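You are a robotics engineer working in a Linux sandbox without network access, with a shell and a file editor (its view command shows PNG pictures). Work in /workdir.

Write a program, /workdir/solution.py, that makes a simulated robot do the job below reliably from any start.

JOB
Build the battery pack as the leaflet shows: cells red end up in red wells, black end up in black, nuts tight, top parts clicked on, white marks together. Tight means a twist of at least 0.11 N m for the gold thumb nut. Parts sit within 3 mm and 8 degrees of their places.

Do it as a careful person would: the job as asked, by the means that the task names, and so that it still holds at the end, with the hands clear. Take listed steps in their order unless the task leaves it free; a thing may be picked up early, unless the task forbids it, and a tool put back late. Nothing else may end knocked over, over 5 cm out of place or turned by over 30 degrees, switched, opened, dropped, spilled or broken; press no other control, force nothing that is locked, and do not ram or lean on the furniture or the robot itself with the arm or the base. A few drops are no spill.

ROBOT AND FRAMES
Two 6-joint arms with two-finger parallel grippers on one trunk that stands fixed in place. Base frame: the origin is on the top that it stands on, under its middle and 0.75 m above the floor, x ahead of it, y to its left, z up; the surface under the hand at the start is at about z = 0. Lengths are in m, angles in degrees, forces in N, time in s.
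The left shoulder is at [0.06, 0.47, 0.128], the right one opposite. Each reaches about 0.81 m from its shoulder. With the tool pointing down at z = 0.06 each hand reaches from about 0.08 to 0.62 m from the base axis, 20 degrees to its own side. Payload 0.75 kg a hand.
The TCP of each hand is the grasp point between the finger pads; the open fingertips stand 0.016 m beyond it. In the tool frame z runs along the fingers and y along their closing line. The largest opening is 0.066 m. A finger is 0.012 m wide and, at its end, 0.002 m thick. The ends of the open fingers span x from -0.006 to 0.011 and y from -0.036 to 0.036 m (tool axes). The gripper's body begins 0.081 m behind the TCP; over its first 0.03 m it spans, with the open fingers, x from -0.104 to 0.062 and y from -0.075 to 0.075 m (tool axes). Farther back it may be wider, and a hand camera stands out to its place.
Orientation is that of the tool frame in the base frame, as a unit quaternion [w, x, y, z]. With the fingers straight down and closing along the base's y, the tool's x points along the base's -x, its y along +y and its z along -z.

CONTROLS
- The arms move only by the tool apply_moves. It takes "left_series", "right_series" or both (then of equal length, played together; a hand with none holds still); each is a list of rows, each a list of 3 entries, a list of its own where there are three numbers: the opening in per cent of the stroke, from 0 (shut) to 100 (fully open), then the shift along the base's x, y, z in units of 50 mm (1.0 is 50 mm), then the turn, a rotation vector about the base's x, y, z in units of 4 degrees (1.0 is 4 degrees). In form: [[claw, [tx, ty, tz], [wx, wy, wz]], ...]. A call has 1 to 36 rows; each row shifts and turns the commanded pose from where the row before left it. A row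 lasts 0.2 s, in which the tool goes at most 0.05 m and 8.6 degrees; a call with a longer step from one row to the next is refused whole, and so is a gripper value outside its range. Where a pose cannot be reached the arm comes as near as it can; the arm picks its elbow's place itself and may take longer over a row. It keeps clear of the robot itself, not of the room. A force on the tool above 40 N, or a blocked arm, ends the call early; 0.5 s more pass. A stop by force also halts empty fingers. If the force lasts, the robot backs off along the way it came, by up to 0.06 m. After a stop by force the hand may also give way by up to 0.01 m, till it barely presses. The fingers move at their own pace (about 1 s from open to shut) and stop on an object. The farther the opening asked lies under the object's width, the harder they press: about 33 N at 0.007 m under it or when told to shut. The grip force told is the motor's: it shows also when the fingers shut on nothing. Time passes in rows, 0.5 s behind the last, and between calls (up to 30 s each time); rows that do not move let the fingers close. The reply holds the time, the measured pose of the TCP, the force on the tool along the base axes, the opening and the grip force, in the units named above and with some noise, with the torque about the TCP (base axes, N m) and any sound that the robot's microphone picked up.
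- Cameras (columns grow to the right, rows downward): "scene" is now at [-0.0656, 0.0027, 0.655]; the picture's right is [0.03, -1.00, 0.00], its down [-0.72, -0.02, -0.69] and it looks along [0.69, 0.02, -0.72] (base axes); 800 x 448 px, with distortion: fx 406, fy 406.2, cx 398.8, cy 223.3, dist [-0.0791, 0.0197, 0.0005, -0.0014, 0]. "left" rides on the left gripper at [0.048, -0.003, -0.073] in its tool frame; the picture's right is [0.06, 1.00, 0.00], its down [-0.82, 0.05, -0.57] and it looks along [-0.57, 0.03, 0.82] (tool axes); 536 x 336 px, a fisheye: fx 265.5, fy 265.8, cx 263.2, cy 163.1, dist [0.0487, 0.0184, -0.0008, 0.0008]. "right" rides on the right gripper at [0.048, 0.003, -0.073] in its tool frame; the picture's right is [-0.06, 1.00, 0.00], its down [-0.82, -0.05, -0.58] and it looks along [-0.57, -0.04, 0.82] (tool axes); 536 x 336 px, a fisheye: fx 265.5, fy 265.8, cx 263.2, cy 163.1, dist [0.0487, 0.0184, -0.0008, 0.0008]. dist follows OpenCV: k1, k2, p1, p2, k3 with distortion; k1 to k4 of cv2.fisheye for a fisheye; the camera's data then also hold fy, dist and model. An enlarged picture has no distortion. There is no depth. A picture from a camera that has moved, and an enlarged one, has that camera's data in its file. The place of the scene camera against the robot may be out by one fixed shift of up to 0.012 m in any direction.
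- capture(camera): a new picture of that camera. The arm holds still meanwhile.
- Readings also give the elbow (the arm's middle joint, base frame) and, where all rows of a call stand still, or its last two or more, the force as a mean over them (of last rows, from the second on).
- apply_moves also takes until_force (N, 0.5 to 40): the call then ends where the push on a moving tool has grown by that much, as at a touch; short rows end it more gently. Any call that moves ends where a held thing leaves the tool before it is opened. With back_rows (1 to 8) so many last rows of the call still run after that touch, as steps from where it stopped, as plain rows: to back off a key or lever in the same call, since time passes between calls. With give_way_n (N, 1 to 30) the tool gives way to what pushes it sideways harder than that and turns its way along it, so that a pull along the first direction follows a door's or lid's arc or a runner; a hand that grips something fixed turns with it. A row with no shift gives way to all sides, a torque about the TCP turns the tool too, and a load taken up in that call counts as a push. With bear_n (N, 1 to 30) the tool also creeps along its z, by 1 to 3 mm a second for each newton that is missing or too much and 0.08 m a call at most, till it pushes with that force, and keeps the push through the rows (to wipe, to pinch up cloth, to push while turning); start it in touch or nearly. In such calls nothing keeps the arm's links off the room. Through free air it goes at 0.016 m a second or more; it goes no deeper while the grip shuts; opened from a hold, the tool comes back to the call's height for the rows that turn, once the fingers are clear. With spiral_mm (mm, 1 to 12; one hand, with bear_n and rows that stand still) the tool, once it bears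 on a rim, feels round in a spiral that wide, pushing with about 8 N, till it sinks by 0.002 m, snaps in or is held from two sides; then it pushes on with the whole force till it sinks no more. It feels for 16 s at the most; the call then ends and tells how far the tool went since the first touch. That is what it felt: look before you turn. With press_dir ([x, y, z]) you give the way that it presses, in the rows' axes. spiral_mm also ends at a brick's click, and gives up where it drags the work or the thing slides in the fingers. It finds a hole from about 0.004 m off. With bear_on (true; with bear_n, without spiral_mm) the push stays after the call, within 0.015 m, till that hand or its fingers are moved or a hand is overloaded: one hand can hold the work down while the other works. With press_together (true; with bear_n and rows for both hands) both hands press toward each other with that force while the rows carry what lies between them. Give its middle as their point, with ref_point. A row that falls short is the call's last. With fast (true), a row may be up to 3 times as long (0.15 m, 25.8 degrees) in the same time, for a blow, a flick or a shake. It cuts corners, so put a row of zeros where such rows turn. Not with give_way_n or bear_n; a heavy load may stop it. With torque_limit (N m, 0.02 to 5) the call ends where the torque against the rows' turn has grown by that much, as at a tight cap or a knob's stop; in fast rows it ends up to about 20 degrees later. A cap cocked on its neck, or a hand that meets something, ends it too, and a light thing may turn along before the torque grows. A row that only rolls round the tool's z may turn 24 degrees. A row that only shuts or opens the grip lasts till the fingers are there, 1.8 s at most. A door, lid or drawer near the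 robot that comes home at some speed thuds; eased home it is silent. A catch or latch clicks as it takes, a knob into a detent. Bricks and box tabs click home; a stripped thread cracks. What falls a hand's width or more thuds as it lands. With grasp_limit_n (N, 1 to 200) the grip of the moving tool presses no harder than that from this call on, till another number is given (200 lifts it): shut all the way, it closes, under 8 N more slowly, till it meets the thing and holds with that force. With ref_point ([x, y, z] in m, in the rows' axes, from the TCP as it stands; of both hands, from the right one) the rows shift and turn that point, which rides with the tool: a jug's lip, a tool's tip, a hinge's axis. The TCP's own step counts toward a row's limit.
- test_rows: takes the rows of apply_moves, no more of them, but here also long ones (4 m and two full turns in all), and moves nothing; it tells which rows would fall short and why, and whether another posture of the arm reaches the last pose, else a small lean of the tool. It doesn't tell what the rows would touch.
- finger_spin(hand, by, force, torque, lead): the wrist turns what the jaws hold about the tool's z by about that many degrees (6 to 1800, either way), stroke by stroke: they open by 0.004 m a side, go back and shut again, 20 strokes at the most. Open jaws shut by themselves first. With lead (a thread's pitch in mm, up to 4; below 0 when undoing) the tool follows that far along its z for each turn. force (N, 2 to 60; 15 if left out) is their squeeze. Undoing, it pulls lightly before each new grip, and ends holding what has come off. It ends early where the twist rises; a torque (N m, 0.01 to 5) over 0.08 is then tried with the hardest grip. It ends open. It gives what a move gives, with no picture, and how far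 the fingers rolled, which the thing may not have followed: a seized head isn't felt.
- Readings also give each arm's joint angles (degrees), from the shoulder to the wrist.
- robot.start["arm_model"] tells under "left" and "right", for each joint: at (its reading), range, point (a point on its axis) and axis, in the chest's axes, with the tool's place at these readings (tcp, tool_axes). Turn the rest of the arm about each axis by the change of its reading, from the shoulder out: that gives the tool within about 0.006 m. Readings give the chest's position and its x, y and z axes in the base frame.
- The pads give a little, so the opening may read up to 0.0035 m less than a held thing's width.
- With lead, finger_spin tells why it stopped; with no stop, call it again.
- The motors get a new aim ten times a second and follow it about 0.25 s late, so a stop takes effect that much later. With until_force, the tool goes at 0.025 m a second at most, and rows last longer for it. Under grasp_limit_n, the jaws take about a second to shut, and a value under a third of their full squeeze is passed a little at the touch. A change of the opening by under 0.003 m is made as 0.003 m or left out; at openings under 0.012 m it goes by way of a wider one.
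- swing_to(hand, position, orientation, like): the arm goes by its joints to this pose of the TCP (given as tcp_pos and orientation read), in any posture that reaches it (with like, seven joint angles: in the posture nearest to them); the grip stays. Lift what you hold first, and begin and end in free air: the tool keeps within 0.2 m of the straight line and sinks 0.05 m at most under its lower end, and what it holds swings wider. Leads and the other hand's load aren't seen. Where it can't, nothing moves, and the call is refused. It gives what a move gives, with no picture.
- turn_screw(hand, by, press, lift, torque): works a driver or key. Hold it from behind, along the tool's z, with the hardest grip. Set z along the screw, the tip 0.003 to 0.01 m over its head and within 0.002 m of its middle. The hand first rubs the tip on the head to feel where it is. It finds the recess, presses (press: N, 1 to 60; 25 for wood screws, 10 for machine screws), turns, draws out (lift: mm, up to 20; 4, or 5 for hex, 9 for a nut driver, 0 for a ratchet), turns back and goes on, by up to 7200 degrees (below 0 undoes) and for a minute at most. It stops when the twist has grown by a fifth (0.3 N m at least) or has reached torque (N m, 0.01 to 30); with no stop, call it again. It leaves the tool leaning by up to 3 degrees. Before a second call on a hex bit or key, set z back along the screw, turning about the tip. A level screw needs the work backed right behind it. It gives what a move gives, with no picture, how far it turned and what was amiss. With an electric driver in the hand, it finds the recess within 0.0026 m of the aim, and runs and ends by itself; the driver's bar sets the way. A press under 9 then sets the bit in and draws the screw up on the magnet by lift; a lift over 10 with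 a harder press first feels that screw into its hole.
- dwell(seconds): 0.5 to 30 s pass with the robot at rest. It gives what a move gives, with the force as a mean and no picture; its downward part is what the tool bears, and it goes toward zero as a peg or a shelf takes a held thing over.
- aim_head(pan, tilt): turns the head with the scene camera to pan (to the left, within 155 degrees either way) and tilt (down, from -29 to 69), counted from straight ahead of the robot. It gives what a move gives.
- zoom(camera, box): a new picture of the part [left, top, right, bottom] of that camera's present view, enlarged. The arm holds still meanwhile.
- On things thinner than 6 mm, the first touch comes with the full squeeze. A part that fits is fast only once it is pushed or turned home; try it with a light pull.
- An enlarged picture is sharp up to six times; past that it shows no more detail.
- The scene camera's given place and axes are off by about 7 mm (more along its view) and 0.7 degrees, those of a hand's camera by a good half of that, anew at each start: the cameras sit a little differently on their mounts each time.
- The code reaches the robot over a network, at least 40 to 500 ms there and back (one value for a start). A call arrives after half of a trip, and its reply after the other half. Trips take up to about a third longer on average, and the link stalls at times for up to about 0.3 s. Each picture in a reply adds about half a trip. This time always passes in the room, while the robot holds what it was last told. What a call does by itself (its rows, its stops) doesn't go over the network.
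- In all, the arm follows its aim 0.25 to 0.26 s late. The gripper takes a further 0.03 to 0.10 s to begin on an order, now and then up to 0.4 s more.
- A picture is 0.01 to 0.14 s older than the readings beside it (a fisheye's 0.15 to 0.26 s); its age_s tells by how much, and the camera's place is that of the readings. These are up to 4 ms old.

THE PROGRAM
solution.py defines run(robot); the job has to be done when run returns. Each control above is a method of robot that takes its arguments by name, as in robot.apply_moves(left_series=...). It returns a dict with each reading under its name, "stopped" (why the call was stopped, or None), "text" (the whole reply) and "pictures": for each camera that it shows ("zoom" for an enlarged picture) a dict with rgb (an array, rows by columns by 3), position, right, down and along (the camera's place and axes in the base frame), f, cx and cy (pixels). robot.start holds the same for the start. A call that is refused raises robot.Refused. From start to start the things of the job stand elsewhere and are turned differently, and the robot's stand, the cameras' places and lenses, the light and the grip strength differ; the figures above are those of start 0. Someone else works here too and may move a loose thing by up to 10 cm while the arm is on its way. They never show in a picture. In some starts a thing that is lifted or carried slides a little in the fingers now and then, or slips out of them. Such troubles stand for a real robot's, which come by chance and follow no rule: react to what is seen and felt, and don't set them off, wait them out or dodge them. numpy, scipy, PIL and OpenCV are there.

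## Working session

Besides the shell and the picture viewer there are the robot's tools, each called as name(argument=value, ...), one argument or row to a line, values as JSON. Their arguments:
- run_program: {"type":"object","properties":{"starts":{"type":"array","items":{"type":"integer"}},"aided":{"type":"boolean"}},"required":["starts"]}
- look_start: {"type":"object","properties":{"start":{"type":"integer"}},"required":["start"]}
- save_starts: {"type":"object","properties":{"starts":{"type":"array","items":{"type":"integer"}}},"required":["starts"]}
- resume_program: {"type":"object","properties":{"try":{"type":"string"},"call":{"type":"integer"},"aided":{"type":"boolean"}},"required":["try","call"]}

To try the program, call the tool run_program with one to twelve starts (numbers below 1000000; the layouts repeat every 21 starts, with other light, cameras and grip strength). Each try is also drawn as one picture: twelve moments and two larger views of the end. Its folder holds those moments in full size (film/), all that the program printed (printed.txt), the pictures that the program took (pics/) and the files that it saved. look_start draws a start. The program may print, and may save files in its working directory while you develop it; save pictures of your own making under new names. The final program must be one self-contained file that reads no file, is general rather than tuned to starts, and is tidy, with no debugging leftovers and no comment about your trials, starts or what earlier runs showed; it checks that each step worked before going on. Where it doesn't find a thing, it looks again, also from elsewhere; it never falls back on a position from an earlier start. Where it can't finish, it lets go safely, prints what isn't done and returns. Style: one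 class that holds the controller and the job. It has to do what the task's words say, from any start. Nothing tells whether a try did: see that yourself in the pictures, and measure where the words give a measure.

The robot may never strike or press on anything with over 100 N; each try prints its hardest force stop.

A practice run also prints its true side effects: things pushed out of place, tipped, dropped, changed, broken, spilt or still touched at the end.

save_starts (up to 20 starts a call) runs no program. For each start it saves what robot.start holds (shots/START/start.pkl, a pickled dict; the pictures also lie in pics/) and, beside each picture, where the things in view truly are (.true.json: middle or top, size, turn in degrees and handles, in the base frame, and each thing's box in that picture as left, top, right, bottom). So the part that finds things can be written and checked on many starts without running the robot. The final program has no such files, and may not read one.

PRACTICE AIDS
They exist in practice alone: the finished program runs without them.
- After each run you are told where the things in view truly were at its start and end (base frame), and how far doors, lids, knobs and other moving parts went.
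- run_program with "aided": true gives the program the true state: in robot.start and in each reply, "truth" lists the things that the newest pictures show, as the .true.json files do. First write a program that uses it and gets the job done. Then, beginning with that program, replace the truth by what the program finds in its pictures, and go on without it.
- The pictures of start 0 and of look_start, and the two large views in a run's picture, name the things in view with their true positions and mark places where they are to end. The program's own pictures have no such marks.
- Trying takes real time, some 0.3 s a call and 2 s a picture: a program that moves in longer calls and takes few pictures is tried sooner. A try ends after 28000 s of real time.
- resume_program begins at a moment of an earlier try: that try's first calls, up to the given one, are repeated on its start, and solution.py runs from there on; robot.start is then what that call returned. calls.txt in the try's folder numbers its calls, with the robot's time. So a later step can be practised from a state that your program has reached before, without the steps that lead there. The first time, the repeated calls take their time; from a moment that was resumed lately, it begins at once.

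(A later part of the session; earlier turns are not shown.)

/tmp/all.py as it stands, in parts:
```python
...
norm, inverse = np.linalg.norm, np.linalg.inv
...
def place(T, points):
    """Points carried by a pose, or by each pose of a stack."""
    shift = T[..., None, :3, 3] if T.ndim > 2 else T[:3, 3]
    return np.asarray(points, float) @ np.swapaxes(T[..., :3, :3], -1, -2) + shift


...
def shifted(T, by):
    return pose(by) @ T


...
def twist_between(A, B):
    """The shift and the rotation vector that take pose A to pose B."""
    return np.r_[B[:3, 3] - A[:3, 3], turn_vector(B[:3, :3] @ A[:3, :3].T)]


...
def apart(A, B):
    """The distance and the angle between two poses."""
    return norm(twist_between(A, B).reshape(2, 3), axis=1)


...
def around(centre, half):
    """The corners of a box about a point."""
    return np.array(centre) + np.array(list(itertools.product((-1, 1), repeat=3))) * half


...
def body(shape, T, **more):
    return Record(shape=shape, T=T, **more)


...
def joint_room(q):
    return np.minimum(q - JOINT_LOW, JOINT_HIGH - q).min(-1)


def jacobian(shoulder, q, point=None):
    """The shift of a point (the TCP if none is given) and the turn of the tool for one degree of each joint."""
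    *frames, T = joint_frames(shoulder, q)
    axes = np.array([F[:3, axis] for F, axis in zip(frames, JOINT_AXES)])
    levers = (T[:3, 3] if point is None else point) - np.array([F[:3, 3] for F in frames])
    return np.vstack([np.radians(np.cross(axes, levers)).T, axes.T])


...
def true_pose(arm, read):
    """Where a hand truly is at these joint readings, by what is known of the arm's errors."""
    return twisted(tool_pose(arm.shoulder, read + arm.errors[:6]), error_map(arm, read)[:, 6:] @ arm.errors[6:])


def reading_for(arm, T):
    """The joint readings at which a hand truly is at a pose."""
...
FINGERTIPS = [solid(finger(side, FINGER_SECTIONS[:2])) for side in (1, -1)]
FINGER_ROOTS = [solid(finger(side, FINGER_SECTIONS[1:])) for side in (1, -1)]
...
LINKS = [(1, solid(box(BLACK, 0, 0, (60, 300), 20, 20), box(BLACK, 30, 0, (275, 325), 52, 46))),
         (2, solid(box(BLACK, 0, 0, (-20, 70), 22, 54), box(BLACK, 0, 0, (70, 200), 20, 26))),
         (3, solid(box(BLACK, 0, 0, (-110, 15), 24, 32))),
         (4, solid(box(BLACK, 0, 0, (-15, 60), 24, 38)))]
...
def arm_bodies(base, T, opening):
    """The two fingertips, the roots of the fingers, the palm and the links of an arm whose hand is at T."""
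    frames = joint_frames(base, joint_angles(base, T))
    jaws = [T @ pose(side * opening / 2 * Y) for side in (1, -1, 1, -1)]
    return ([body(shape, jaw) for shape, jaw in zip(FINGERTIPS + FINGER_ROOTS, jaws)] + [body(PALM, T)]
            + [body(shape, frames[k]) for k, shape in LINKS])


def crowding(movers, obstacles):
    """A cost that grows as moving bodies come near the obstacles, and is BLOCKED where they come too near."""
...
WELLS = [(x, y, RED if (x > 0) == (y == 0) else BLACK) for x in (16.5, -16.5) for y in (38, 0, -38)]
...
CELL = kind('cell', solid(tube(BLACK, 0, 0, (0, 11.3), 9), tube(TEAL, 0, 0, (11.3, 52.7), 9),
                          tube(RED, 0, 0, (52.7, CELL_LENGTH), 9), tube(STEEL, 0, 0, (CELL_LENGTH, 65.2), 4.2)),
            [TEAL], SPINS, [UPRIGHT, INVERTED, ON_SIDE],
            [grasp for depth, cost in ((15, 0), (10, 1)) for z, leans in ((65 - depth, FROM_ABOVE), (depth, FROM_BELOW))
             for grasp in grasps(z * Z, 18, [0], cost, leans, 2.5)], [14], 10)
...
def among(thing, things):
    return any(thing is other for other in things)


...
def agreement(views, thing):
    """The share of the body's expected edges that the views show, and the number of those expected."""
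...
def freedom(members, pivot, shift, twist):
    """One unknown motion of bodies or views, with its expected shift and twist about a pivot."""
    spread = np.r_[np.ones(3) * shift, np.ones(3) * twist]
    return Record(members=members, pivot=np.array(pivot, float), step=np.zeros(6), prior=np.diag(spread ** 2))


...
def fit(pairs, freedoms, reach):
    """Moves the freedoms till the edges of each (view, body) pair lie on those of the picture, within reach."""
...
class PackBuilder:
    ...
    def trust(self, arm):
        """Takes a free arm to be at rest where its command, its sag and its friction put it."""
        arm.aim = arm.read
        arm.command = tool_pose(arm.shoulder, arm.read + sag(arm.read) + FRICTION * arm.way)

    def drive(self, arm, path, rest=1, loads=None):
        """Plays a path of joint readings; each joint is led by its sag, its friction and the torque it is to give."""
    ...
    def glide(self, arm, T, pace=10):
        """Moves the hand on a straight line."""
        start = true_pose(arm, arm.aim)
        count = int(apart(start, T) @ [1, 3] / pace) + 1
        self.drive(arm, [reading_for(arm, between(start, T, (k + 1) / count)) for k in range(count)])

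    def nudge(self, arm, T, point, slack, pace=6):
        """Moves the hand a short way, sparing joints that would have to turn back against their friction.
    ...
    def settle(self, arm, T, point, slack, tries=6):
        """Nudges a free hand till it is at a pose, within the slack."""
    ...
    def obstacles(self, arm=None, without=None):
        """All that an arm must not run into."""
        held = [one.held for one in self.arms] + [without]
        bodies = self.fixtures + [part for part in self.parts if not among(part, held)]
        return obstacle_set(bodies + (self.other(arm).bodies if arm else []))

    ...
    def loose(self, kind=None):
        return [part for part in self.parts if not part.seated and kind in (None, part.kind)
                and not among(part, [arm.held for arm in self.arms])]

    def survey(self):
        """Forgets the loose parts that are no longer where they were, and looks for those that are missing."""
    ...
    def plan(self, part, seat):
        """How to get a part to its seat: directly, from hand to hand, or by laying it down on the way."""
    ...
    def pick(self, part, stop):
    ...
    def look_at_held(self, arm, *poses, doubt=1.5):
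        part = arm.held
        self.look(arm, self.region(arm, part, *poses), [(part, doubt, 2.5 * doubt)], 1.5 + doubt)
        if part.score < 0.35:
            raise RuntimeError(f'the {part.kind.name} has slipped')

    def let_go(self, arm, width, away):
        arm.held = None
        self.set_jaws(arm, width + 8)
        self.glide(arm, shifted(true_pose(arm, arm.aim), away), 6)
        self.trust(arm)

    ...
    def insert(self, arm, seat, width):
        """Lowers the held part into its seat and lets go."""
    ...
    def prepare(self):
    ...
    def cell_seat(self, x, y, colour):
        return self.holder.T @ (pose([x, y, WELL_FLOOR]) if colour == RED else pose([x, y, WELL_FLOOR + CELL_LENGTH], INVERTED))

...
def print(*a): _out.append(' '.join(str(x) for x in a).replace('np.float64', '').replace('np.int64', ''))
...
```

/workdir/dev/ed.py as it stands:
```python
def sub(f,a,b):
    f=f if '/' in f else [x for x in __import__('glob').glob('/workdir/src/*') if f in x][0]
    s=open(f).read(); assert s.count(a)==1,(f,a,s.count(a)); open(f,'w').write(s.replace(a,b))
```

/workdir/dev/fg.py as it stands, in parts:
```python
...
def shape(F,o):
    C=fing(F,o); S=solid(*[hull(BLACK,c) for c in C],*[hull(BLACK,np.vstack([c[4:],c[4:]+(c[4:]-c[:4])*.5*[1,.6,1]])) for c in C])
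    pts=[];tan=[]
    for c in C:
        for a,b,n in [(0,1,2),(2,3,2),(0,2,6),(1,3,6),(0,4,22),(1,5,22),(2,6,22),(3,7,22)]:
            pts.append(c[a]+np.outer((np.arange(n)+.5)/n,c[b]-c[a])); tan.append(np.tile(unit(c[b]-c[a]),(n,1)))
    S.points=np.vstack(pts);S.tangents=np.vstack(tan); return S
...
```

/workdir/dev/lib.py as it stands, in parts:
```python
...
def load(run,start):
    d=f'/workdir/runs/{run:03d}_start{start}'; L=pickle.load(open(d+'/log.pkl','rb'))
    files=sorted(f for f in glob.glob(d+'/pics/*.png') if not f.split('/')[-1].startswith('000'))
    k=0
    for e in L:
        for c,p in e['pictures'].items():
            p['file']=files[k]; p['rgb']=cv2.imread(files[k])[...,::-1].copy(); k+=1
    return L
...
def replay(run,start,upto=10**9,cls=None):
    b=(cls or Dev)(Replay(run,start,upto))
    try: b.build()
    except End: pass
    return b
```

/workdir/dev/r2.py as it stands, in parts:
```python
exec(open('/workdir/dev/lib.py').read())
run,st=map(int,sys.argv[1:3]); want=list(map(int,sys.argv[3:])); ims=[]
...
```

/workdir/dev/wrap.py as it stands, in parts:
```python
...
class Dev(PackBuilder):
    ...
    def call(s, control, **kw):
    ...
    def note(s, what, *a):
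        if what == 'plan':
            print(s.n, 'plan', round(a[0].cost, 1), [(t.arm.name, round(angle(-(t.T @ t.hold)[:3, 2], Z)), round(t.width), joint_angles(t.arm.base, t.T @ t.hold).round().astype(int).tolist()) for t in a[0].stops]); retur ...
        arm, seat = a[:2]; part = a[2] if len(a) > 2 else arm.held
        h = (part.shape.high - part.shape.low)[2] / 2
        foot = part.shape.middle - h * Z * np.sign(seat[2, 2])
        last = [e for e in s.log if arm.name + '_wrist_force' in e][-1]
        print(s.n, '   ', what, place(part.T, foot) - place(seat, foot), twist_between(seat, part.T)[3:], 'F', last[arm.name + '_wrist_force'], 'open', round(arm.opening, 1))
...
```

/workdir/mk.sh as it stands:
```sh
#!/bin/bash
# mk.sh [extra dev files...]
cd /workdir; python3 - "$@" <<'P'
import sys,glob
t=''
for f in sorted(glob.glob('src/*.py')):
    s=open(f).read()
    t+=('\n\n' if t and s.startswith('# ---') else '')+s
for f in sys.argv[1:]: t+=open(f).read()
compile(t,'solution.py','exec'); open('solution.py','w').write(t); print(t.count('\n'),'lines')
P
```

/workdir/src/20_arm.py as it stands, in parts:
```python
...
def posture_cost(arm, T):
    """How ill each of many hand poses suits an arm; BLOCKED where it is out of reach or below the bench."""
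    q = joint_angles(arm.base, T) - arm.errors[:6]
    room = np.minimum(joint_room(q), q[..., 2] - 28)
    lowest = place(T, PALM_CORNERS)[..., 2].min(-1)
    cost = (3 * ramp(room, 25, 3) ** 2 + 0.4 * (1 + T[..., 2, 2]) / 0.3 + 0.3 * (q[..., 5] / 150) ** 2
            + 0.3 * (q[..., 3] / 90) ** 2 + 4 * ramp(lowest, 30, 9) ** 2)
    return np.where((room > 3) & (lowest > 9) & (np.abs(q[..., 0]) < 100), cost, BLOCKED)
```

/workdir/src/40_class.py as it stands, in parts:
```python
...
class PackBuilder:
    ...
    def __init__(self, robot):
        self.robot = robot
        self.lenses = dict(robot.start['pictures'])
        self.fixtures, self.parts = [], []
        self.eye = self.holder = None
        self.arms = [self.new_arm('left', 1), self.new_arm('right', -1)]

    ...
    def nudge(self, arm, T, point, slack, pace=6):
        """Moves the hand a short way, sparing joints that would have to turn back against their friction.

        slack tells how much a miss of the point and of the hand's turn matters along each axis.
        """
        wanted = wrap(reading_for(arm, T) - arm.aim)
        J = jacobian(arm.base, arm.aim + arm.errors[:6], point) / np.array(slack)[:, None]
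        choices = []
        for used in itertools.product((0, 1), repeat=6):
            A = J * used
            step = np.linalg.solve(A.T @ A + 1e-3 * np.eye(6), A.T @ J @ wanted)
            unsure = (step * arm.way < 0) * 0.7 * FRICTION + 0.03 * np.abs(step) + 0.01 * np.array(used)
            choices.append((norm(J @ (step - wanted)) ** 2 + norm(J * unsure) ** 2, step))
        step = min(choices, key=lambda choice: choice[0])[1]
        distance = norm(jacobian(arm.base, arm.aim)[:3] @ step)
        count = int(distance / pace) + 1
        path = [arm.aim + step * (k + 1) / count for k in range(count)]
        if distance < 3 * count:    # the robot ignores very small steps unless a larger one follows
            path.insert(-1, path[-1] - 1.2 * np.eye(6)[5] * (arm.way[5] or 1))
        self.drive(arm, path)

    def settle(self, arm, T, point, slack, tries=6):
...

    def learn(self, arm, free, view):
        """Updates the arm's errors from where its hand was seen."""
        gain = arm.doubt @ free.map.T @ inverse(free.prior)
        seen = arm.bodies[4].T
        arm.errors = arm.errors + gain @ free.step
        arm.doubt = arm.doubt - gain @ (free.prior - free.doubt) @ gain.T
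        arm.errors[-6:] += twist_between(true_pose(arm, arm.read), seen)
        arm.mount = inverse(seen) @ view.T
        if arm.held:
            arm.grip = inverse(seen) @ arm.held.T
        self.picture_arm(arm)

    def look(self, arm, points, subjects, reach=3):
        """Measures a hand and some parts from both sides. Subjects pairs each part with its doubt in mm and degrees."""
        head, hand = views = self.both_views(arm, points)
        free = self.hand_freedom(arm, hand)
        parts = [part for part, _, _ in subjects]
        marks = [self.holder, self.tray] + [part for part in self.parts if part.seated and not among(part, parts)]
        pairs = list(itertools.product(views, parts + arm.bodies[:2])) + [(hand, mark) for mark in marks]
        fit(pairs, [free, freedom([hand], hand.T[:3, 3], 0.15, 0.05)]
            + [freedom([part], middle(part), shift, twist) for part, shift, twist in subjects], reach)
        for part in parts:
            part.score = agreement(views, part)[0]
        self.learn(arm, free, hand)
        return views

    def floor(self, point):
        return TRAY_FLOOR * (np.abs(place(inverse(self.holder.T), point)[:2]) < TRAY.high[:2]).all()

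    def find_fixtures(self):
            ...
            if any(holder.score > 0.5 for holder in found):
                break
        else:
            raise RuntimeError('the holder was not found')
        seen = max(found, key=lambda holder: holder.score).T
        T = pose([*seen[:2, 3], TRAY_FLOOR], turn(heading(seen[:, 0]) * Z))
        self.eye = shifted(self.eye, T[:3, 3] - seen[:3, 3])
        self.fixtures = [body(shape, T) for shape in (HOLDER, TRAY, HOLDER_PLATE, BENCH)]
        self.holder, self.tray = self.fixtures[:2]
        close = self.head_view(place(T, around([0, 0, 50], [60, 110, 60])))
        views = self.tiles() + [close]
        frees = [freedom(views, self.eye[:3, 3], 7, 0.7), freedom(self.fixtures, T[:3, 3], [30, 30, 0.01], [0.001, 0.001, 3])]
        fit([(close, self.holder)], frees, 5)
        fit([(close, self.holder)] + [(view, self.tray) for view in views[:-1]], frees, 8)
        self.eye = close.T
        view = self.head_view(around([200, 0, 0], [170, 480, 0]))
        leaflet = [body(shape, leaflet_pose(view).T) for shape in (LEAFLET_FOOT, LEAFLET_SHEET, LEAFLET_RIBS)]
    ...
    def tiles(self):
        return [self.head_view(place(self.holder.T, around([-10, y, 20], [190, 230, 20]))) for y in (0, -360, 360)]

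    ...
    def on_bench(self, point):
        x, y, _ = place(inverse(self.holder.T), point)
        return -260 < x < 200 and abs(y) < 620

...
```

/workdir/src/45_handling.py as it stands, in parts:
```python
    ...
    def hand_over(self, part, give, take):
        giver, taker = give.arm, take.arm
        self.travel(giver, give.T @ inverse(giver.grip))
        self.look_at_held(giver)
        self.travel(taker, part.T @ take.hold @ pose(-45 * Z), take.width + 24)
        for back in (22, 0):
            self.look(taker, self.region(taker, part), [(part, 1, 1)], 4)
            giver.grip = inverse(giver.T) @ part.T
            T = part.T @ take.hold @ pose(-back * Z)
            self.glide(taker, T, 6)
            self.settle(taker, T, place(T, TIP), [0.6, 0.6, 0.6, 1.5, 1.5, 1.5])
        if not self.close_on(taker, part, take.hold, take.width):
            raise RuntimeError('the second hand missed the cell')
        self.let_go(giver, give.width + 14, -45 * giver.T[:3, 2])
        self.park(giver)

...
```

```bash
cd /workdir; cat > dev/q1.py <<'E'
exec(open('/workdir/dev/lib.py').read())
class D(Dev):
    def head_view(s,pts):
        v=super().head_view(pts)
        if s.holder is not None and s.n>38:
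            out=[]
            for m in (s.holder,s.tray):
                w=Record(**vars(v)); n=agreement([w],m)
                if n[1]>25:
                    f=freedom([w],w.T[:3,3],0.001,0.3); fit([(w,m)],[f],2)
                    out.append((np.round(np.radians(w.T[:3,:3].T@f.step[3:])[:2]*850,2).tolist(),round(agreement([w],m)[0],2),n[1]))
                else: out.append(None)
            __builtins__.print(s.n,round(v.f),v.centre.round(1),out)
        return v
b=replay(11,9,230,cls=D)
E
python3 dev/q1.py
```

```text
18   cal [-16.54   1.79   1.38  -2.92   1.58   1.33] [-0.18 -0.12  0.24 -0.07  0.05 -0.06]
21   cal [-0.14 -0.45 -1.14  0.4   0.29 -0.14] [ 0.13 -0.03 -0.51 -0.01  0.04  0.01]
24   cal [-0.22 -0.17  0.45 -0.28 -0.07  0.06] [-0.04  0.1   0.24  0.06 -0.04  0.02]
25 calib left [  0.7   -0.09   0.22  -3.28  -1.06  -0.17 -16.26   4.71   0.09] mount [ 4.93  0.61 -9.6  -0.23  0.28 -0.31]
30   cal [-19.04  -0.93   6.78   3.75   0.48   0.62] [-0.19  0.15  0.59  0.05 -0.05  0.09]
33   cal [-0.7  -1.55  0.03  0.4  -0.35 -0.19] [ 0.1  -0.09  0.06 -0.   -0.08 -0.05]
36   cal [ 0.45  0.89 -0.81 -0.39  0.37  0.05] [ 0.07  0.08 -0.51 -0.02  0.09  0.03]
37 calib right [ -1.04  -0.22   0.01   3.44  -2.26  -1.71 -23.78  -5.13   0.38] mount [ 2.91  0.49  1.66  0.05 -0.27  0.47]
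39 1089 [-94.7 259.5] [None, ([-0.03, 0.06], np.float64(0.91), 393)]
40 1055 [990.4 263.7] [None, ([0.04, 0.03], np.float64(0.9), 251)]
40 plan 7.0 [('left', 10, 18, [-52, 32, 75, 2, 64, -13]), ('left', 10, 18, [-43, 44, 49, -6, 78, 33])]
42 1882 [589.3 214.3] [([0.01, 0.01], np.float64(0.79), 163), ([0.01, -0.18], np.float64(0.69), 86)]
43   look l [ 0.42  0.49 -0.76 -0.03 -0.04  0.12] ('cell', np.float64(0.82), [-0.61, 0.12, 0.94, 0.24, -0.22, -0.01])
49 1882 [583.7 208.9] [([-0.01, 0.06], np.float64(0.81), 143), ([0.0, -0.11], np.float64(0.65), 86)]
50   look l [-0.12  0.04 -0.22  0.01  0.01 -0.02] ('cell', np.float64(0.79), [0.0, -0.01, 0.12, -0.06, -0.03, 0.0])
57 1876 [594.9 410.5] [([-0.01, -0.05], np.float64(0.79), 638), ([0.24, -0.31], np.float64(0.88), 65)]
58   look l [ 0.15 -0.03  0.26  0.11  0.11  0.06] ('cell', np.float64(0.71), [-0.15, -0.05, 0.15, 0.08, -0.02, -0.0])
63 1878 [589.2 382.9] [([0.04, -0.05], np.float64(0.8), 565), ([0.2, -0.3], np.float64(0.96), 71)]
64   look l [ 0.11  0.15  0.25  0.02 -0.01 -0.03] ('cell', np.float64(0.62), [-0.2, 0.22, 0.15, -0.23, -0.12, 0.03])
70     before [-0.54  0.31 18.13] [ 0.43 -0.47 -0.15] F [-7.9, 8.0, -6.2] open 17.0
71     gate [ 0.67 -0.94 11.86] [-0.02 -0.82  0.38] F [15.7, -15.7, 7.1] open 17.0
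72     down [ 0.63 -1.86  0.64] [-0.31 -0.47  0.29] F [10.0, -10.6, 13.4] open 17.0
75 1878 [583.7 393.7] [([0.05, -0.11], np.float64(0.79), 557), ([0.23, -0.32], np.float64(0.88), 69)]
76   look l [-0.04  0.04 -0.23  0.01  0.01  0.02] ('cell', np.float64(0.65), [0.09, 1.61, -0.72, 0.2, 0.24, -0.04])
76     seated [ 0.72 -0.25 -0.08] [-0.11 -0.23  0.25] F [-11.2, 10.8, -5.2] open 26.0
77 1120 [467.1 260.6] [([-0.09, 0.01], np.float64(0.84), 351), ([-0.09, 0.08], np.float64(0.84), 379)]
78 1089 [-94.7 259.5] [None, ([-0.02, 0.05], np.float64(0.91), 393)]
79 1055 [990.4 263.7] [None, ([0.37, -0.03], np.float64(0.87), 168)]
79 plan 8.8 [('right', 35, 18, [24, 41, 65, 32, 53, 116]), ('right', 35, 18, [42, 51, 44, 22, 56, 140])]
82 1857 [ 97.4 537.6] [([0.09, -0.13], np.float64(0.73), 248), ([0.26, -0.07], np.float64(0.82), 352)]
83   look r [ 1.05 -0.48 -0.71  0.21  0.1   0.01] ('cell', np.float64(0.83), [-1.12, 0.15, 0.97, 0.11, 0.35, 0.03])
90 1861 [ 96.8 527. ] [([0.06, -0.04], np.float64(0.76), 282), ([0.23, -0.0], np.float64(0.81), 350)]
91   look r [-0.05  0.29 -0.23  0.01 -0.01  0.02] ('cell', np.float64(0.88), [-0.81, 0.38, -0.11, 0.34, 0.69, -0.0])
104 1876 [482.6 472.1] [([-0.06, -0.11], np.float64(0.78), 581), ([0.07, -0.15], np.float64(0.92), 135)]
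105   look r [ 1.38 -1.51  0.27  0.01  0.01 -0.24] ('cell', np.float64(0.87), [0.32, -0.43, -0.97, 0.32, 1.45, 0.45])
113 1878 [493.8 444. ] [([0.05, -0.08], np.float64(0.77), 575), ([0.17, -0.07], np.float64(0.92), 93)]
114   look r [-0.75 -1.7  -0.04 -0.14 -0.06 -0.32] ('cell', np.float64(0.84), [-0.12, -0.5, -0.19, 0.39, -0.23, 0.29])
120     before [ 1.91  0.9  19.32] [-1.01 -0.14  0.05] F [0.1, -1.6, 0.8] open 17.0
121     gate [1.76 1.88 3.41] [-1.33  0.41 -0.28] F [5.9, 5.3, -0.5] open 17.0
122     down [ 3.23 -1.11 12.17] [ 0.99 -0.73 -0.58] F [-16.1, -15.9, 1.3] open 17.0
125 1876 [482.6 460.7] [([1.42, -1.14], np.float64(0.76), 566), ([0.15, -0.18], np.float64(0.88), 117)]
126   look r [ 1.38  1.21 -0.74  0.25 -0.32  0.37] ('cell', np.float64(0.33), [-2.14, -0.11, -1.28, -1.45, 0.83, -0.02])
126     seated [ 1.1  -1.22 10.89] [-0.46  0.08 -0.59] F [-8.1, -9.3, -2.1] open 26.0
127 1120 [467.1 260.6] [([1.38, -1.0], np.float64(0.81), 360), ([-0.04, 0.07], np.float64(0.83), 361)]
128 1089 [-94.7 259.5] [None, ([-0.02, 0.07], np.float64(0.83), 252)]
129 1055 [990.4 263.7] [None, ([0.04, 0.02], np.float64(0.9), 251)]
129 plan 8.1 [('right', 20, 18, [29, 28, 83, 6, 50, -17]), ('right', 20, 18, [50, 48, 44, -7, 69, 22])]
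131 1861 [-48.3 438.6] [([1.75, -1.5], np.float64(0.76), 92), ([0.09, -0.11], np.float64(0.87), 395)]
132   look r [-2.4   0.57 -1.08  0.21  0.17  0.25] ('cell', np.float64(0.81), [-0.59, -0.1, 0.5, 0.03, 0.3, 0.02])
139 1859 [-42.3 432.8] [([1.64, -1.49], np.float64(0.76), 99), ([-0.03, 0.04], np.float64(0.86), 387)]
140   look r [-0.04  0.19 -0.25 -0.01  0.02  0.01] ('cell', np.float64(0.79), [0.0, 0.03, 0.09, 0.02, -0.02, -0.0])
153 1880 [404.1 410.4] [([1.39, -1.1], np.float64(0.75), 499), ([0.09, -0.06], np.float64(0.92), 176)]
154   look r [ 1.66  1.59 -0.1   0.18  0.06  0.51] ('cell', np.float64(0.61), [1.31, -1.44, -0.66, 1.39, 0.32, -0.45])
162 1882 [398.4 382.7] [([1.48, -1.08], np.float64(0.71), 440), ([0.09, -0.02], np.float64(0.92), 175)]
163   look r [ 0.37  0.84  0.27 -0.12 -0.05  0.16] ('cell', np.float64(0.58), [0.51, 0.42, -0.39, -0.38, 0.42, 0.15])
169     before [-0.45  0.17 16.78] [-0.29  2.06  0.29] F [-10.9, -12.2, -3.9] open 17.0
170     gate [ 1.07 -0.37 14.46] [-0.58  2.23  0.35] F [-9.2, -13.0, -1.7] open 17.0
176 1882 [398.4 382.7] [([1.51, -1.08], np.float64(0.72), 437), ([0.1, -0.01], np.float64(0.85), 171)]
177   look r [-0.1   0.4   0.31 -0.04  0.02  0.06] ('cell', np.float64(0.6), [-0.09, 0.14, -0.09, -0.1, -0.12, 0.04])
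183     before [ 0.02 -0.5  16.16] [ 0.12 -1.15 -0.05] F [8.3, 10.7, -1.9] open 16.9
184     gate [ 1.1   1.77 14.1 ] [ 0.67 -1.62  0.08] F [12.7, 17.4, 2.1] open 16.9
187 1882 [398.4 382.7] [([1.49, -1.08], np.float64(0.71), 440), ([0.09, -0.01], np.float64(0.89), 170)]
188   look r [0.35 0.37 0.03 0.01 0.07 0.1 ] ('cell', np.float64(0.56), [0.25, 0.06, 0.02, -0.05, 0.36, 0.03])
194     before [-0.   -0.46 17.47] [-0.53  1.26 -0.14] F [3.3, 4.2, 2.1] open 16.9
195     gate [ 0.59 -0.01 14.29] [-0.82  1.35  0.52] F [-12.3, -15.3, 0.2] open 16.9
202 1882 [398.4 382.7] [([1.51, -1.08], np.float64(0.72), 436), ([0.11, -0.0], np.float64(0.86), 171)]
203   look r [ 0.44  0.51  0.74  0.03 -0.04  0.09] ('cell', np.float64(0.58), [0.16, 0.05, -0.19, -0.05, 0.14, 0.02])
209     before [ 0.29 -0.98 18.91] [ 0.08 -0.6  -0.36] F [1.2, 1.8, -5.6] open 16.9
210     gate [ 1.78  4.01 14.65] [ 1.13 -1.41  0.53] F [12.6, 16.4, 2.5] open 16.9
212     down [ 5.72  5.91 14.76] [ 1.47 -1.68  0.31] F [6.7, 9.4, 13.4] open 17.0
215 1882 [398.4 399.5] [([1.47, -1.06], np.float64(0.76), 443), ([0.11, -0.01], np.float64(0.91), 174)]
216   look r [ 0.59  0.29 -0.36 -0.    0.31  0.11] ('cell', np.float64(0.02), [-1.99, -0.88, -0.04, -1.04, 2.14, 0.03])
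216     seated [ 3.73  5.03 14.72] [0.44 0.46 0.32] F [2.5, 2.5, -5.8] open 26.1
217 1120 [467.1 260.6] [([1.34, -0.98], np.float64(0.79), 285), ([-0.03, 0.08], np.float64(0.88), 343)]
218 1089 [-94.7 259.5] [None, ([0.06, 0.05], np.float64(0.92), 264)]
219 1055 [990.4 263.7] [None, ([0.03, 0.03], np.float64(0.89), 251)]
219 plan 25.4 [('right', 35, 18, [17, 43, 62, 36, 66, 96]), ('right', 56, 18, [52, 38, 55, 27, 35, -14]), ('left', 40, 18, [-23, 32, 58, -40, 94, -85]), ('left', 50, 18, [-57, 42, 67, 50, 41, -72])]
221 1851 [-18.7 537.3] [([1.54, -1.37], np.float64(0.78), 98), ([0.16, -0.02], np.float64(0.88), 423)]
222   look r [-0.11  0.15 -0.12  0.12  0.08  0.1 ] ('cell', np.float64(0.85), [-0.73, 0.1, 0.83, 0.04, 0.03, 0.01])
224 1851 [-18.7 532. ] [([1.6, -1.36], np.float64(0.78), 104), ([0.13, -0.03], np.float64(0.89), 421)]
225   look r [-0.43  0.13 -0.42 -0.05  0.15  0.  ] ('cell', np.float64(0.87), [0.04, -0.12, -0.02, -0.16, -0.01, -0.0])
```

```bash
cd /workdir; cat > dev/q1.py <<'E'
exec(open('/workdir/dev/lib.py').read())
import builtins
P=builtins.print
class D(Dev):
    def travel(s,arm,T,opening=None):
        if s.n>=234:
            ob=s.obstacles(arm); goal=reading_for(arm,T); P(arm.read,goal,arm.T[:3,3],T[:3,3])
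            for lift in (0,9,26):
              for sh in np.linspace(0,1,11):
                q=arm.read+sh*(goal-arm.read)-lift*np.eye(6)[1]; h=true_pose(arm,q)
                P(lift,round(sh,1),h[:3,3].round(),[round(crowding([b],ob),1) for b in arm_bodies(arm.base,h,arm.opening)+[body(arm.held.shape,h@arm.grip)]])
            raise End
        super().travel(arm,T,opening)
import io,contextlib
b=replay(11,9,236,cls=D)
E
python3 dev/q1.py | tail -35 | sed 's/np.float64//g'
```

```text
225   look r [-0.43  0.13 -0.42 -0.05  0.15  0.  ] ('cell', (0.87), [0.04, -0.12, -0.02, -0.16, -0.01, -0.0])
[ 17.41  42.06  58.7   31.79  73.87 100.5 ] [  70.79   46.78   63.83 -113.98   51.86   30.32] [ 555.7  -208.9    91.87] [405.85 113.47 189.76]
0 0.0 [ 556. -209.   92.] [(0.0), (0.0), (0.0), (0.0), (0.0), (0.0), (0.0), (0.0), (0.0), (1.1)]
0 0.1 [ 546. -202.   63.] [(0.0), (0.0), (0.0), (0.0), (0.0), (0.0), (0.0), (0.0), (0.0), 1000.0]
0 0.2 [ 541. -196.   46.] [(0.0), (0.0), (0.0), (0.0), (0.0), (0.0), (0.0), (0.0), (0.0), 1000.0]
0 0.3 [ 542. -187.   41.] [(0.0), (0.0), (0.0), (0.0), (0.0), (0.0), (0.0), (0.0), (0.0), 1000.0]
0 0.4 [ 545. -170.   47.] [(0.0), (0.0), (0.0), (0.0), (0.0), (0.0), (0.0), (0.0), (0.0), 1000.0]
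0 0.5 [ 547. -144.   62.] [(0.0), (0.0), (0.0), (0.0), 1000.0, (0.0), (0.0), (0.0), (0.0), (1.3)]
0 0.6 [ 544. -106.   84.] [(0.0), (0.0), (0.2), (0.0), 1000.0, (0.0), (0.0), (0.0), (0.0), (0.0)]
0 0.7 [531. -59. 111.] [(0.0), (0.0), 1000.0, (0.0), (0.4), (0.0), (0.0), (0.0), (0.0), (0.0)]
0 0.8 [505.  -4. 139.] [(0.0), (0.0), (0.0), (0.0), (0.0), (0.0), (0.1), (0.0), (0.0), (0.0)]
0 0.9 [464.  55. 166.] [(0.0), (0.0), (0.0), (0.0), (0.0), (0.0), 1000.0, (2.9), (0.5), (0.0)]
0 1.0 [406. 113. 190.] [(0.0), (0.0), (0.0), (0.0), (3.1), (0.0), 1000.0, 1000.0, 1000.0, (0.0)]
9 0.0 [ 554. -209.  182.] [(0.0), (0.0), (0.0), (0.0), (0.0), (0.0), (0.0), (0.0), (0.0), (0.0)]
9 0.1 [ 548. -201.  154.] [(0.0), (0.0), (0.0), (0.0), (0.0), (0.0), (0.0), (0.0), (0.0), (0.0)]
9 0.2 [ 546. -193.  137.] [(0.0), (0.0), (0.0), (0.0), (0.0), (0.0), (0.0), (0.0), (0.0), (0.0)]
9 0.3 [ 547. -183.  133.] [(0.0), (0.0), (0.0), (0.0), (0.0), (0.0), (0.0), (0.0), (0.0), (0.0)]
9 0.4 [ 549. -167.  140.] [(0.0), (0.0), (0.0), (0.0), (0.0), (0.0), (0.0), (0.0), (0.0), (0.0)]
9 0.5 [ 549. -142.  156.] [(0.0), (0.0), (0.0), (0.0), (0.0), (0.0), (0.0), (0.0), (0.0), (0.0)]
9 0.6 [ 543. -107.  180.] [(0.0), (0.0), (0.0), (0.0), (0.0), (0.0), (0.0), (0.0), (0.0), (0.0)]
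9 0.7 [528. -63. 209.] [(0.0), (0.0), (0.0), (0.0), (0.0), (0.0), (0.0), (0.0), (0.0), (0.0)]
9 0.8 [500. -12. 240.] [(0.0), (0.0), (0.0), (0.0), (0.0), (0.0), (0.0), (0.0), (0.0), (0.0)]
9 0.9 [457.  42. 269.] [(0.0), (0.0), (0.0), (0.0), (0.0), (0.0), (0.3), (0.0), (0.0), (0.0)]
9 1.0 [400.  97. 295.] [(0.0), (0.0), (0.0), (0.0), (0.0), (0.0), (3.8), (3.3), (0.5), (0.0)]
26 0.0 [ 515. -221.  346.] [(0.0), (0.0), (0.0), (0.0), (0.0), (0.0), (0.0), (0.0), (0.0), (0.0)]
26 0.1 [ 518. -213.  321.] [(0.0), (0.0), (0.0), (0.0), (0.0), (0.0), (0.0), (0.0), (0.0), (0.0)]
26 0.2 [ 521. -206.  307.] [(0.0), (0.0), (0.0), (0.0), (0.0), (0.0), (0.0), (0.0), (0.0), (0.0)]
26 0.3 [ 524. -198.  304.] [(0.0), (0.0), (0.0), (0.0), (0.0), (0.0), (0.0), (0.0), (0.0), (0.0)]
26 0.4 [ 526. -185.  312.] [(0.0), (0.0), (0.0), (0.0), (0.0), (0.0), (0.0), (0.0), (0.0), (0.0)]
26 0.5 [ 524. -165.  331.] [(0.0), (0.0), (0.0), (0.0), (0.0), (0.0), (0.0), (0.0), (0.0), (0.0)]
26 0.6 [ 515. -138.  356.] [(0.0), (0.0), (0.0), (0.0), (0.0), (0.0), (0.0), (0.0), (0.0), (0.0)]
26 0.7 [ 498. -104.  387.] [(0.0), (0.0), (0.0), (0.0), (0.0), (0.0), (0.0), (0.0), (0.0), (0.0)]
26 0.8 [469. -64. 420.] [(0.0), (0.0), (0.0), (0.0), (0.0), (0.0), (0.0), (0.0), (0.0), (0.0)]
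26 0.9 [427. -20. 452.] [(0.0), (0.0), (0.0), (0.0), (0.0), (0.0), (0.0), (0.0), (0.0), (0.0)]
26 1.0 [373.  24. 481.] [(0.0), (0.0), (0.0), (0.0), (0.0), (0.0), (0.0), (0.0), (0.0), (0.0)]
```

```bash
cd /workdir; cat > /tmp/p.py <<'E'
exec(open('dev/ed.py').read())
sub('20_arm',"room = np.minimum(joint_room(q), q[..., 2] - 28)","room = np.minimum(joint_room(q), 0.8 * (q[..., 2] - 34))")
sub('40_class',"""        distance = norm(jacobian(arm.base, arm.aim)[:3] @ step)
        count = int(distance / pace) + 1
        path = [arm.aim + step * (k + 1) / count for k in range(count)]
        if distance < 3 * count:    # the robot ignores very small steps unless a larger one follows
            path.insert(-1, path[-1] - 1.2 * np.eye(6)[5] * (arm.way[5] or 1))
        self.drive(arm, path)
""","""        count = int(norm(jacobian(arm.base, arm.aim)[:3] @ step) / pace) + 1
        self.drive(arm, [arm.aim + step * (k + 1) / count for k in range(count)])
""")
sub('40_class',"""        marks = [self.holder, self.tray] + [part for part in self.parts if part.seated and not among(part, parts)]
        pairs = list(itertools.product(views, parts + arm.bodies[:2])) + [(hand, mark) for mark in marks]
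        fit(pairs, [free, freedom([hand], hand.T[:3, 3], 0.15, 0.05)]
""","""        pairs = list(itertools.product(views, parts + arm.bodies[:2] + [self.holder])) + [(hand, self.tray)]
        fit(pairs, [free, freedom([hand], hand.T[:3, 3], 0.15, 0.05), self.pack_freedom(0.7)]
""")
sub('40_class',"""    def learn(self, arm, free, view):""","""    def pack(self):
        return [self.holder, self.plate] + [part for part in self.parts if part.seated]

    def pack_freedom(self, shift):
        \"\"\"The unknown slide of the holder on the tray, with all that is seated on it.\"\"\"
        return freedom(self.pack(), self.holder.T[:3, 3], [shift, shift, 0.001], [0.001, 0.001, shift / 2])

    def learn(self, arm, free, view):""")
sub('40_class',"self.holder, self.tray = self.fixtures[:2]","self.holder, self.tray, self.plate = self.fixtures[:3]")
sub('40_class',"self.eye = self.holder = None","self.eye = self.holder = self.tray = self.plate = None")
sub('40_class',"np.abs(place(inverse(self.holder.T), point)[:2])","np.abs(place(inverse(self.tray.T), point)[:2])")
sub('40_class',"place(self.holder.T, around([-10, y, 20]","place(self.tray.T, around([-10, y, 20]")
sub('40_class',"x, y, _ = place(inverse(self.holder.T), point)","x, y, _ = place(inverse(self.tray.T), point)")
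sub('45_hand',"give.T @ inverse(giver.grip))","give.T @ give.hold)")
E
python3 /tmp/p.py
cat >> dev/wrap.py <<'E'

import io, base64, zlib
def _named():
    out = {}
    for k, v in globals().items():
        if isinstance(v, Record) and k.isupper():
            out[k] = v
            if hasattr(v, 'shape') and k != 'BASE': out[k + '.shape'] = v.shape
    for k, v in enumerate(FINGERTIPS + FINGER_ROOTS + [l for _, l in LINKS]): out['arm%d' % k] = v
    return out
def snapshot(s):
    ids = {id(v): k for k, v in _named().items()}; f = io.BytesIO()
    class P(pickle.Pickler):
        def persistent_id(_, o): return ids.get(id(o)) if isinstance(o, Record) else None
    d = {k: v for k, v in vars(s).items() if k not in ('robot', 'log', 'start', 'last')}
    d['lenses'] = {c: {**p, 'rgb': np.zeros(p['rgb'].shape[:2] + (0,))} for c, p in s.lenses.items()}
    P(f).dump(d); return base64.b64encode(zlib.compress(f.getvalue())).decode()
def restore(s, text):
    names = _named()
    class U(pickle.Unpickler):
        def persistent_load(_, k): return names[k]
    vars(s).update(U(io.BytesIO(zlib.decompress(base64.b64decode(text)))).load())
SNAP = None
E
cat > dev/e7.py <<'E'
def build(s):
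    s.prepare()
    for well, name in ((WELLS[3], 'left'), (WELLS[5], 'right')):
        s.survey(); seat = s.cell_seat(*well)
        route, part = min(((s.plan(p, seat), p) for p in s.loose(CELL)), key=lambda pair: pair[0].cost + 30 * (pair[0].stops[0].arm.name != name if pair[0].stops else 9))
        s.note('plan', route); first, last = route.stops[0], route.stops[-1]; arm = first.arm
        s.pick(part, first)
        spin = min(CELL.spins, key=lambda spin: apart(seat @ spin, last.T @ last.hold @ arm.grip)[1]); gate = 14
        S = lambda: s.cell_seat(*well) @ spin
        hand_at = lambda h, off=(0, 0): shifted(S(), [*off, h]) @ inverse(arm.grip)
        pos = lambda: part.T[:3, 3] - S()[:3, 3]
        s.travel(arm, hand_at(gate + 28)); s.look_at_held(arm, S())
        for mode, off in [(m, o) for m in ('own', 'spiral') for o in ((0, 0), (1.5, 0), (0, 1.5), (-1.3, -1.3))] + [('own', (0, 0))]:
            h0 = s.holder.T.copy()
            s.glide(arm, hand_at(gate + 14), 6); s.settle(arm, hand_at(gate + 8), S()[:3, 3] + 22 * Z, [.6, .6, 1.5, .7, .7, .7], 3)
            s.look_at_held(arm, S(), doubt=0.5); print(s.n, mode, off, 'holder moved', twist_between(h0, s.holder.T))
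            n = s.n; s.settle(arm, hand_at(gate + 3.5, off), S()[:3, 3] + 17 * Z, [.25, .25, 1.3, .7, .7, .7], 5); print('   settled', s.n - n, pos())
            if mode == 'own':
                lead = np.array(off, float); depth = 3
                for k in range(26):
                    s.nudge(arm, hand_at(gate - depth, lead), S()[:3, 3] + 14 * Z, [.15, .15, 1, .7, .7, .7], 3)
                    p = pos(); print('     ', k, p, lead, s.log[-1][arm.name + '_wrist_force'])
                    if p[2] < gate - 2: break
                    depth = min(depth + 1, 5)
                    spot = np.array(off) + 0.42 * np.sqrt(k) * np.array([np.cos(1.1 * k), np.sin(1.1 * k)])
                    lead = lead + np.clip(spot - p[:2], -1.5, 1.5); lead = spot + (lead - spot) * min(1, 3 / (norm(lead - spot) + 1e-9))
            else:
                r = s.call('apply_moves', **{arm.name + '_series': [[0, [0, 0, 0], [0, 0, 0]]] * 5}, bear_n=6, spiral_mm=3, press_dir=[0, 0, -1])
                print('   ', r['t'], pos(), r['stopped'], [l for l in r['text'].split('\n') if ': [' not in l and 'opening' not in l and 'gripper_f' not in l], r[arm.name + '_wrist_force']); s.trust(arm)
            s.look_at_held(arm, S(), doubt=0.5); print('    end', pos(), 'holder moved', twist_between(h0, s.holder.T))
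        s.glide(arm, hand_at(-3), 4); s.note('down', arm, S()); s.let_go(arm, 18, 35 * Z); part.seated = True
Dev.build = build
E
./mk.sh dev/wrap.py dev/e7.py
```

```text
1522 lines
```

run_program(
  starts=[9],
)

```text
start 9: the program ran to its end; ended at 270 s after 205 calls; force stops 0; side effects: none; picture: runs/013_start9/film.png
truly, at the start (base frame, m): pack cell middle [0.575, -0.14, 0.038], turned 90.0 degrees; pack cell middle [0.575, -0.195, 0.038], turned 90.0 degrees; pack cell middle [0.564, -0.327, 0.038], turned 12.0 degrees; pack cell middle [0.387, 0.059, 0.038], turned -54.0 degrees; pack cell middle [0.515, -0.195, 0.038], turned 90.0 degrees; pack cell middle [0.521, -0.29, 0.038], turned -177.0 degrees; cell spacer frame middle [0.415, -0.22, 0.022], turned 90.0 degrees; cell link middle [0.433, 0.195, 0.016], turned -119.0 degrees; cell link middle [0.416, 0.261, 0.016], turned -71.0 degrees; cell link middle [0.512, 0.426, 0.016], turned 82.0 degrees; pack cover middle [0.432, 0.43, 0.019], turned -94.0 degrees; gold thumb nut middle [0.639, -0.41, 0.007], turned 20.0 degrees; balance module middle [0.561, 0.199, 0.011], turned -84.0 degrees; green plug-in fuse middle [0.585, 0.43, 0.011], turned 32.0 degrees; yellow dust cap middle [0.592, 0.342, 0.013], turned 6.0 degrees; battery pack leaflet middle [0.224, 0.09, 0.133], turned 90.0 degrees
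truly, at the end (base frame, m): pack cell middle [0.575, -0.141, 0.038], turned 86.0 degrees; pack cell middle [0.575, -0.195, 0.038], turned 90.0 degrees; pack cell middle [0.564, -0.327, 0.038], turned 12.0 degrees; pack cell middle [0.464, 0.077, 0.05], turned 22.0 degrees; pack cell middle [0.515, -0.195, 0.038], turned 90.0 degrees; pack cell middle [0.521, -0.29, 0.038], turned -177.0 degrees; cell spacer frame middle [0.415, -0.22, 0.022], turned 90.0 degrees; cell link middle [0.433, 0.195, 0.016], turned -119.0 degrees; cell link middle [0.416, 0.261, 0.016], turned -71.0 degrees; cell link middle [0.512, 0.426, 0.016], turned 82.0 degrees; pack cover middle [0.432, 0.431, 0.019], turned -94.0 degrees; gold thumb nut middle [0.639, -0.41, 0.007], turned 20.0 degrees; gold thumb nut middle [0.58, 0.469, 0.007], turned -166.0 degrees; balance module middle [0.561, 0.199, 0.011], turned -84.0 degrees; green plug-in fuse middle [0.585, 0.43, 0.011], turned 32.0 degrees; yellow dust cap middle [0.592, 0.342, 0.013], turned 6.0 degrees
```

```bash
cd /workdir; cat runs/013_start9/dev.txt | cut -c1-260 | tail -n +9
```

```text
40 plan 6.6 [('left', 20, 18, [-47, 28, 83, -16, 55, 48]), ('left', 20, 18, [-48, 37, 65, 12, 62, -37])]
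43   look l [ 0.6   0.48 -0.96  0.16  0.09 -0.12] ('cell', (0.83), [-0.34, 0.11, 0.46, 0.2, 0.02, 0.07])
51   look l [ 0.32  0.22  0.06 -0.09 -0.05  0.03] ('cell', (0.83), [-0.05, -0.01, 0.03, -0.03, -0.05, -0.0])
65   look l [ 0.04 -0.01 -0.19  0.04 -0.09  0.08] ('cell', (0.66), [0.92, -1.73, 0.34, 1.94, 0.24, -0.59])
69   look l [-0.18 -0.04 -0.07  0.06 -0.06  0.03] ('cell', (0.7), [0.05, 0.17, -0.03, -0.17, 0.05, 0.05])
69 own (0, 0) holder moved [-0.05  0.01  0.   -0.   -0.   -0.01]
   settled 1 [ 0.1   0.08 17.89]
      0 [-0.21  0.57 11.83] [0. 0.] [-7.8, 8.5, 2.5]
73   look l [ 0.08  0.16  0.17  0.06 -0.03 -0.01] ('cell', (0.59), [0.06, -0.19, -0.06, 0.16, 0.06, -0.05])
    end [-0.45  0.42 11.72] holder moved [-0.12 -0.    0.   -0.   -0.   -0.03]
79   look l [-0.12 -0.11  0.04  0.    0.02 -0.04] ('cell', (0.67), [-0.12, -0.06, -0.01, 0.05, -0.18, -0.02])
79 own (1.5, 0) holder moved [-0.91  0.7  -0.   -0.   -0.    0.37]
   settled 5 [ 2.42 -0.09 17.75]
      0 [ 1.64 -2.24 15.44] [1.5 0. ] [-0.7, -0.3, 2.7]
      1 [ 1.39 -1.96 14.75] [1.36 1.5 ] [-2.2, 2.8, 4.0]
      2 [ 0.24 -0.    9.87] [1.66 3.  ] [-11.8, 11.5, -1.2]
89   look l [-0.06 -0.01 -0.07  0.02 -0.09  0.05] ('cell', (0.57), [0.43, -0.04, -0.09, 0.03, 0.49, -0.01])
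    end [-0.09  0.21  9.69] holder moved [-1.    0.67 -0.   -0.   -0.    0.4 ]
93   look l [ 0.01 -0.11 -0.07  0.04  0.04 -0.03] ('cell', (0.73), [-0.13, 0.13, 0.03, -0.1, -0.14, 0.03])
93 own (0, 1.5) holder moved [-0.02  0.23  0.    0.   -0.    0.01]
   settled 5 [ 1.09  0.52 19.02]
      0 [ 0.63  0.51 13.04] [0.  1.5] [11.8, -12.5, 0.6]
      1 [-0.38  0.47  9.44] [-0.63  2.49] [5.2, -6.2, -3.1]
102   look l [ 0.05  0.06 -0.06  0.05 -0.03  0.01] ('cell', (0.6), [0.09, -0.12, -0.07, 0.1, 0.08, -0.03])
    end [-0.6   0.42  9.4 ] holder moved [-0.1   0.25  0.    0.   -0.   -0.01]
108   look l [-0.06 -0.2   0.   -0.05  0.01 -0.04] ('cell', (0.66), [-0.05, -0.05, -0.03, 0.03, -0.08, -0.01])
108 own (-1.3, -1.3) holder moved [-0.44  0.62  0.    0.   -0.    0.14]
   settled 5 [-1.9  -1.8  16.89]
      0 [-1.27 -0.97 12.53] [-1.3 -1.3] [14.1, -16.3, -0.2]
      1 [-0.24 -0.74 12.55] [-1.33 -1.63] [12.6, -14.6, 0.3]
      2 [-0.87 -0.04 11.55] [-2.2  -1.81] [13.6, -15.0, -0.6]
118   look l [-0.15  0.05 -0.01  0.03 -0.   -0.02] ('cell', (0.59), [0.01, -0.08, 0.0, 0.07, 0.03, -0.02])
    end [-0.71 -0.14 11.29] holder moved [-0.47  0.61  0.   -0.   -0.    0.14]
124   look l [ 0.29  0.25 -0.07  0.03 -0.03  0.02] ('cell', (0.71), [-0.01, 0.12, -0.03, -0.11, -0.05, 0.03])
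124 spiral (0, 0) holder moved [-0.    0.05  0.   -0.   -0.    0.01]
   settled 5 [-0.68 -0.02 16.99]
130 STOPPED stopped in row 5 (left hand): it sank and bears again, or is held from two sides; the commanded pose is now the measured one
    153.2 [ 2.04 -0.42  1.29] stopped in row 5 (left hand): it sank and bears again, or is held from two sides; the commanded pose is now the measured one ['t: 153.2', 'stopped in row 5 (left hand): it sank and bears again, or is held from two sides; the comma
132   look l [ 0.2  -0.01 -0.09  0.03  0.09  0.05] ('cell', (0.6), [1.92, -0.09, -0.59, 0.06, 2.43, -0.02])
    end [0.27 0.01 1.1 ] holder moved [-0.22  0.14  0.   -0.   -0.    0.13]
136   look l [-0.56  0.13 -0.09  0.02 -0.09 -0.04] ('cell', (0.69), [0.89, 0.29, -0.48, -0.24, 0.72, 0.09])
136 spiral (1.5, 0) holder moved [-1.01  0.95 -0.   -0.   -0.    0.29]
   settled 5 [ 2.13  0.6  17.64]
142 STOPPED stopped in row 5 (left hand): it sank and bears again, or is held from two sides; the commanded pose is now the measured one
    167.3 [ 5.26 -1.65  1.02] stopped in row 5 (left hand): it sank and bears again, or is held from two sides; the commanded pose is now the measured one ['t: 167.3', 'stopped in row 5 (left hand): it sank and bears again, or is held from two sides; the comma
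144   look l [-0.06  0.13 -0.19  0.01 -0.06  0.02] ('cell', (0.54), [2.91, 0.28, -0.95, -0.29, 4.08, 0.09])
    end [ 2.87 -0.88  0.52] holder moved [-1.22  1.03  0.   -0.   -0.    0.35]
150   look l [ 0.14 -0.25  0.15 -0.02  0.08 -0.08] ('cell', (0.75), [2.69, -0.11, -1.39, 0.1, 2.58, -0.04])
150 spiral (0, 1.5) holder moved [-2.06  2.09 -0.   -0.   -0.    0.52]
   settled 5 [-0.52  1.56 18.36]
    197.8 [ 1.5  -0.71 -0.77] None ['t: 197.8'] [-7.5, 7.8, 6.7]
158   look l [ 0.31  0.24  0.15  0.06 -0.03  0.02] ('cell', (0.61), [0.99, -0.13, -1.57, 0.11, 1.74, -0.09])
    end [-0.01  0.02  0.32] holder moved [-2.    2.06 -0.   -0.   -0.    0.56]
164   look l [-0.46  0.37  0.16 -0.17 -0.1   0.12] ('cell', (0.7), [-0.05, -0.3, -0.27, 0.22, -0.3, -0.13])
164 spiral (-1.3, -1.3) holder moved [-1.92  1.4  -0.    0.    0.   -0.13]
   settled 5 [-0.88 -0.57 17.69]
    227.2 [ 6.71 -5.71 14.21] None ['t: 227.2'] [5.2, -7.7, 12.1]
172   look l [-0.11  0.13  0.22  0.02  0.08 -0.11] ('cell', (0.66), [0.73, -0.14, -1.09, 0.14, 1.45, -0.08])
    end [ 6.54 -7.52 14.53] holder moved [-2.83  3.22 -0.    0.    0.   -0.01]
178   look l [ 0.52 -0.47 -0.41  0.12 -0.   -0.05] ('cell', (0.68), [-0.49, 0.06, 0.12, -0.02, -0.77, 0.01])
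178 own (0, 0) holder moved [-0.11  2.06  0.   -0.   -0.    0.15]
   settled 5 [-0.67 -0.28 17.53]
      0 [-0.13 -0.8  11.31] [0. 0.] [11.4, -14.0, -2.3]
186   look l [-0.29  0.38  0.05  0.03  0.01  0.03] ('cell', (0.6), [0.04, 0.26, -0.08, -0.2, -0.01, 0.11])
    end [ 0.1  -0.25 11.17] holder moved [-0.28  2.06  0.   -0.   -0.    0.16]
187     down [-0.46  0.34  1.41] [-0.29 -0.54  0.1 ] F [-9.1, 11.4, -0.8] open 17.0
192 plan 8.9 [('right', 35, 18, [29, 36, 74, 19, 38, -33]), ('right', 35, 18, [56, 41, 63, -28, 52, 52])]
196   look r [-0.9   0.01 -1.64  0.13  0.04  0.14] ('cell', (0.78), [-1.1, 0.08, 0.67, 0.09, 0.69, 0.0])
199   look r [ 0.04  0.01 -0.06  0.02 -0.02  0.03] ('cell', (0.81), [0.05, 0.05, 0.0, 0.09, -0.11, -0.0])
205 STOPPED stopped in row 7 (right hand): the held thing left the tool; the commanded pose is now the measured one
Traceback (most recent call last):
  File "solution.py", line 1465, in run
    try: b.build()
         ~~~~~~~^^
  File "solution.py", line 1497, in build
    s.pick(part, first)
    ~~~~~~^^^^^^^^^^^^^
  File "solution.py", line 1322, in pick
    self.glide(arm, shifted(true_pose(arm, arm.aim), (rise + 5) * Z), 6)
    ~~~~~~~~~~^^^^^^^^^^^^^^^^^^^^^^^^^^^^^^^^^^^^^^^^^^^^^^^^^^^^^^^^^^
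  File "solution.py", line 977, in glide
    self.drive(arm, [reading_for(arm, between(start, T, (k + 1) / count)) for k in range(count)])
    ~~~~~~~~~~^^^^^^^^^^^^^^^^^^^^^^^^^^^^^^^^^^^^^^^^^^^^^^^^^^^^^^^^^^^^^^^^^^^^^^^^^^^^^^^^^^^
  File "solution.py", line 967, in drive
    raise RuntimeError(f"the {arm.name} arm stopped: {reply['stopped'] or 'out of reach'}")
RuntimeError: the right arm stopped: stopped in row 7 (right hand): the held thing left the tool; the commanded pose is now the measured one

calls 205 cpu 30
```

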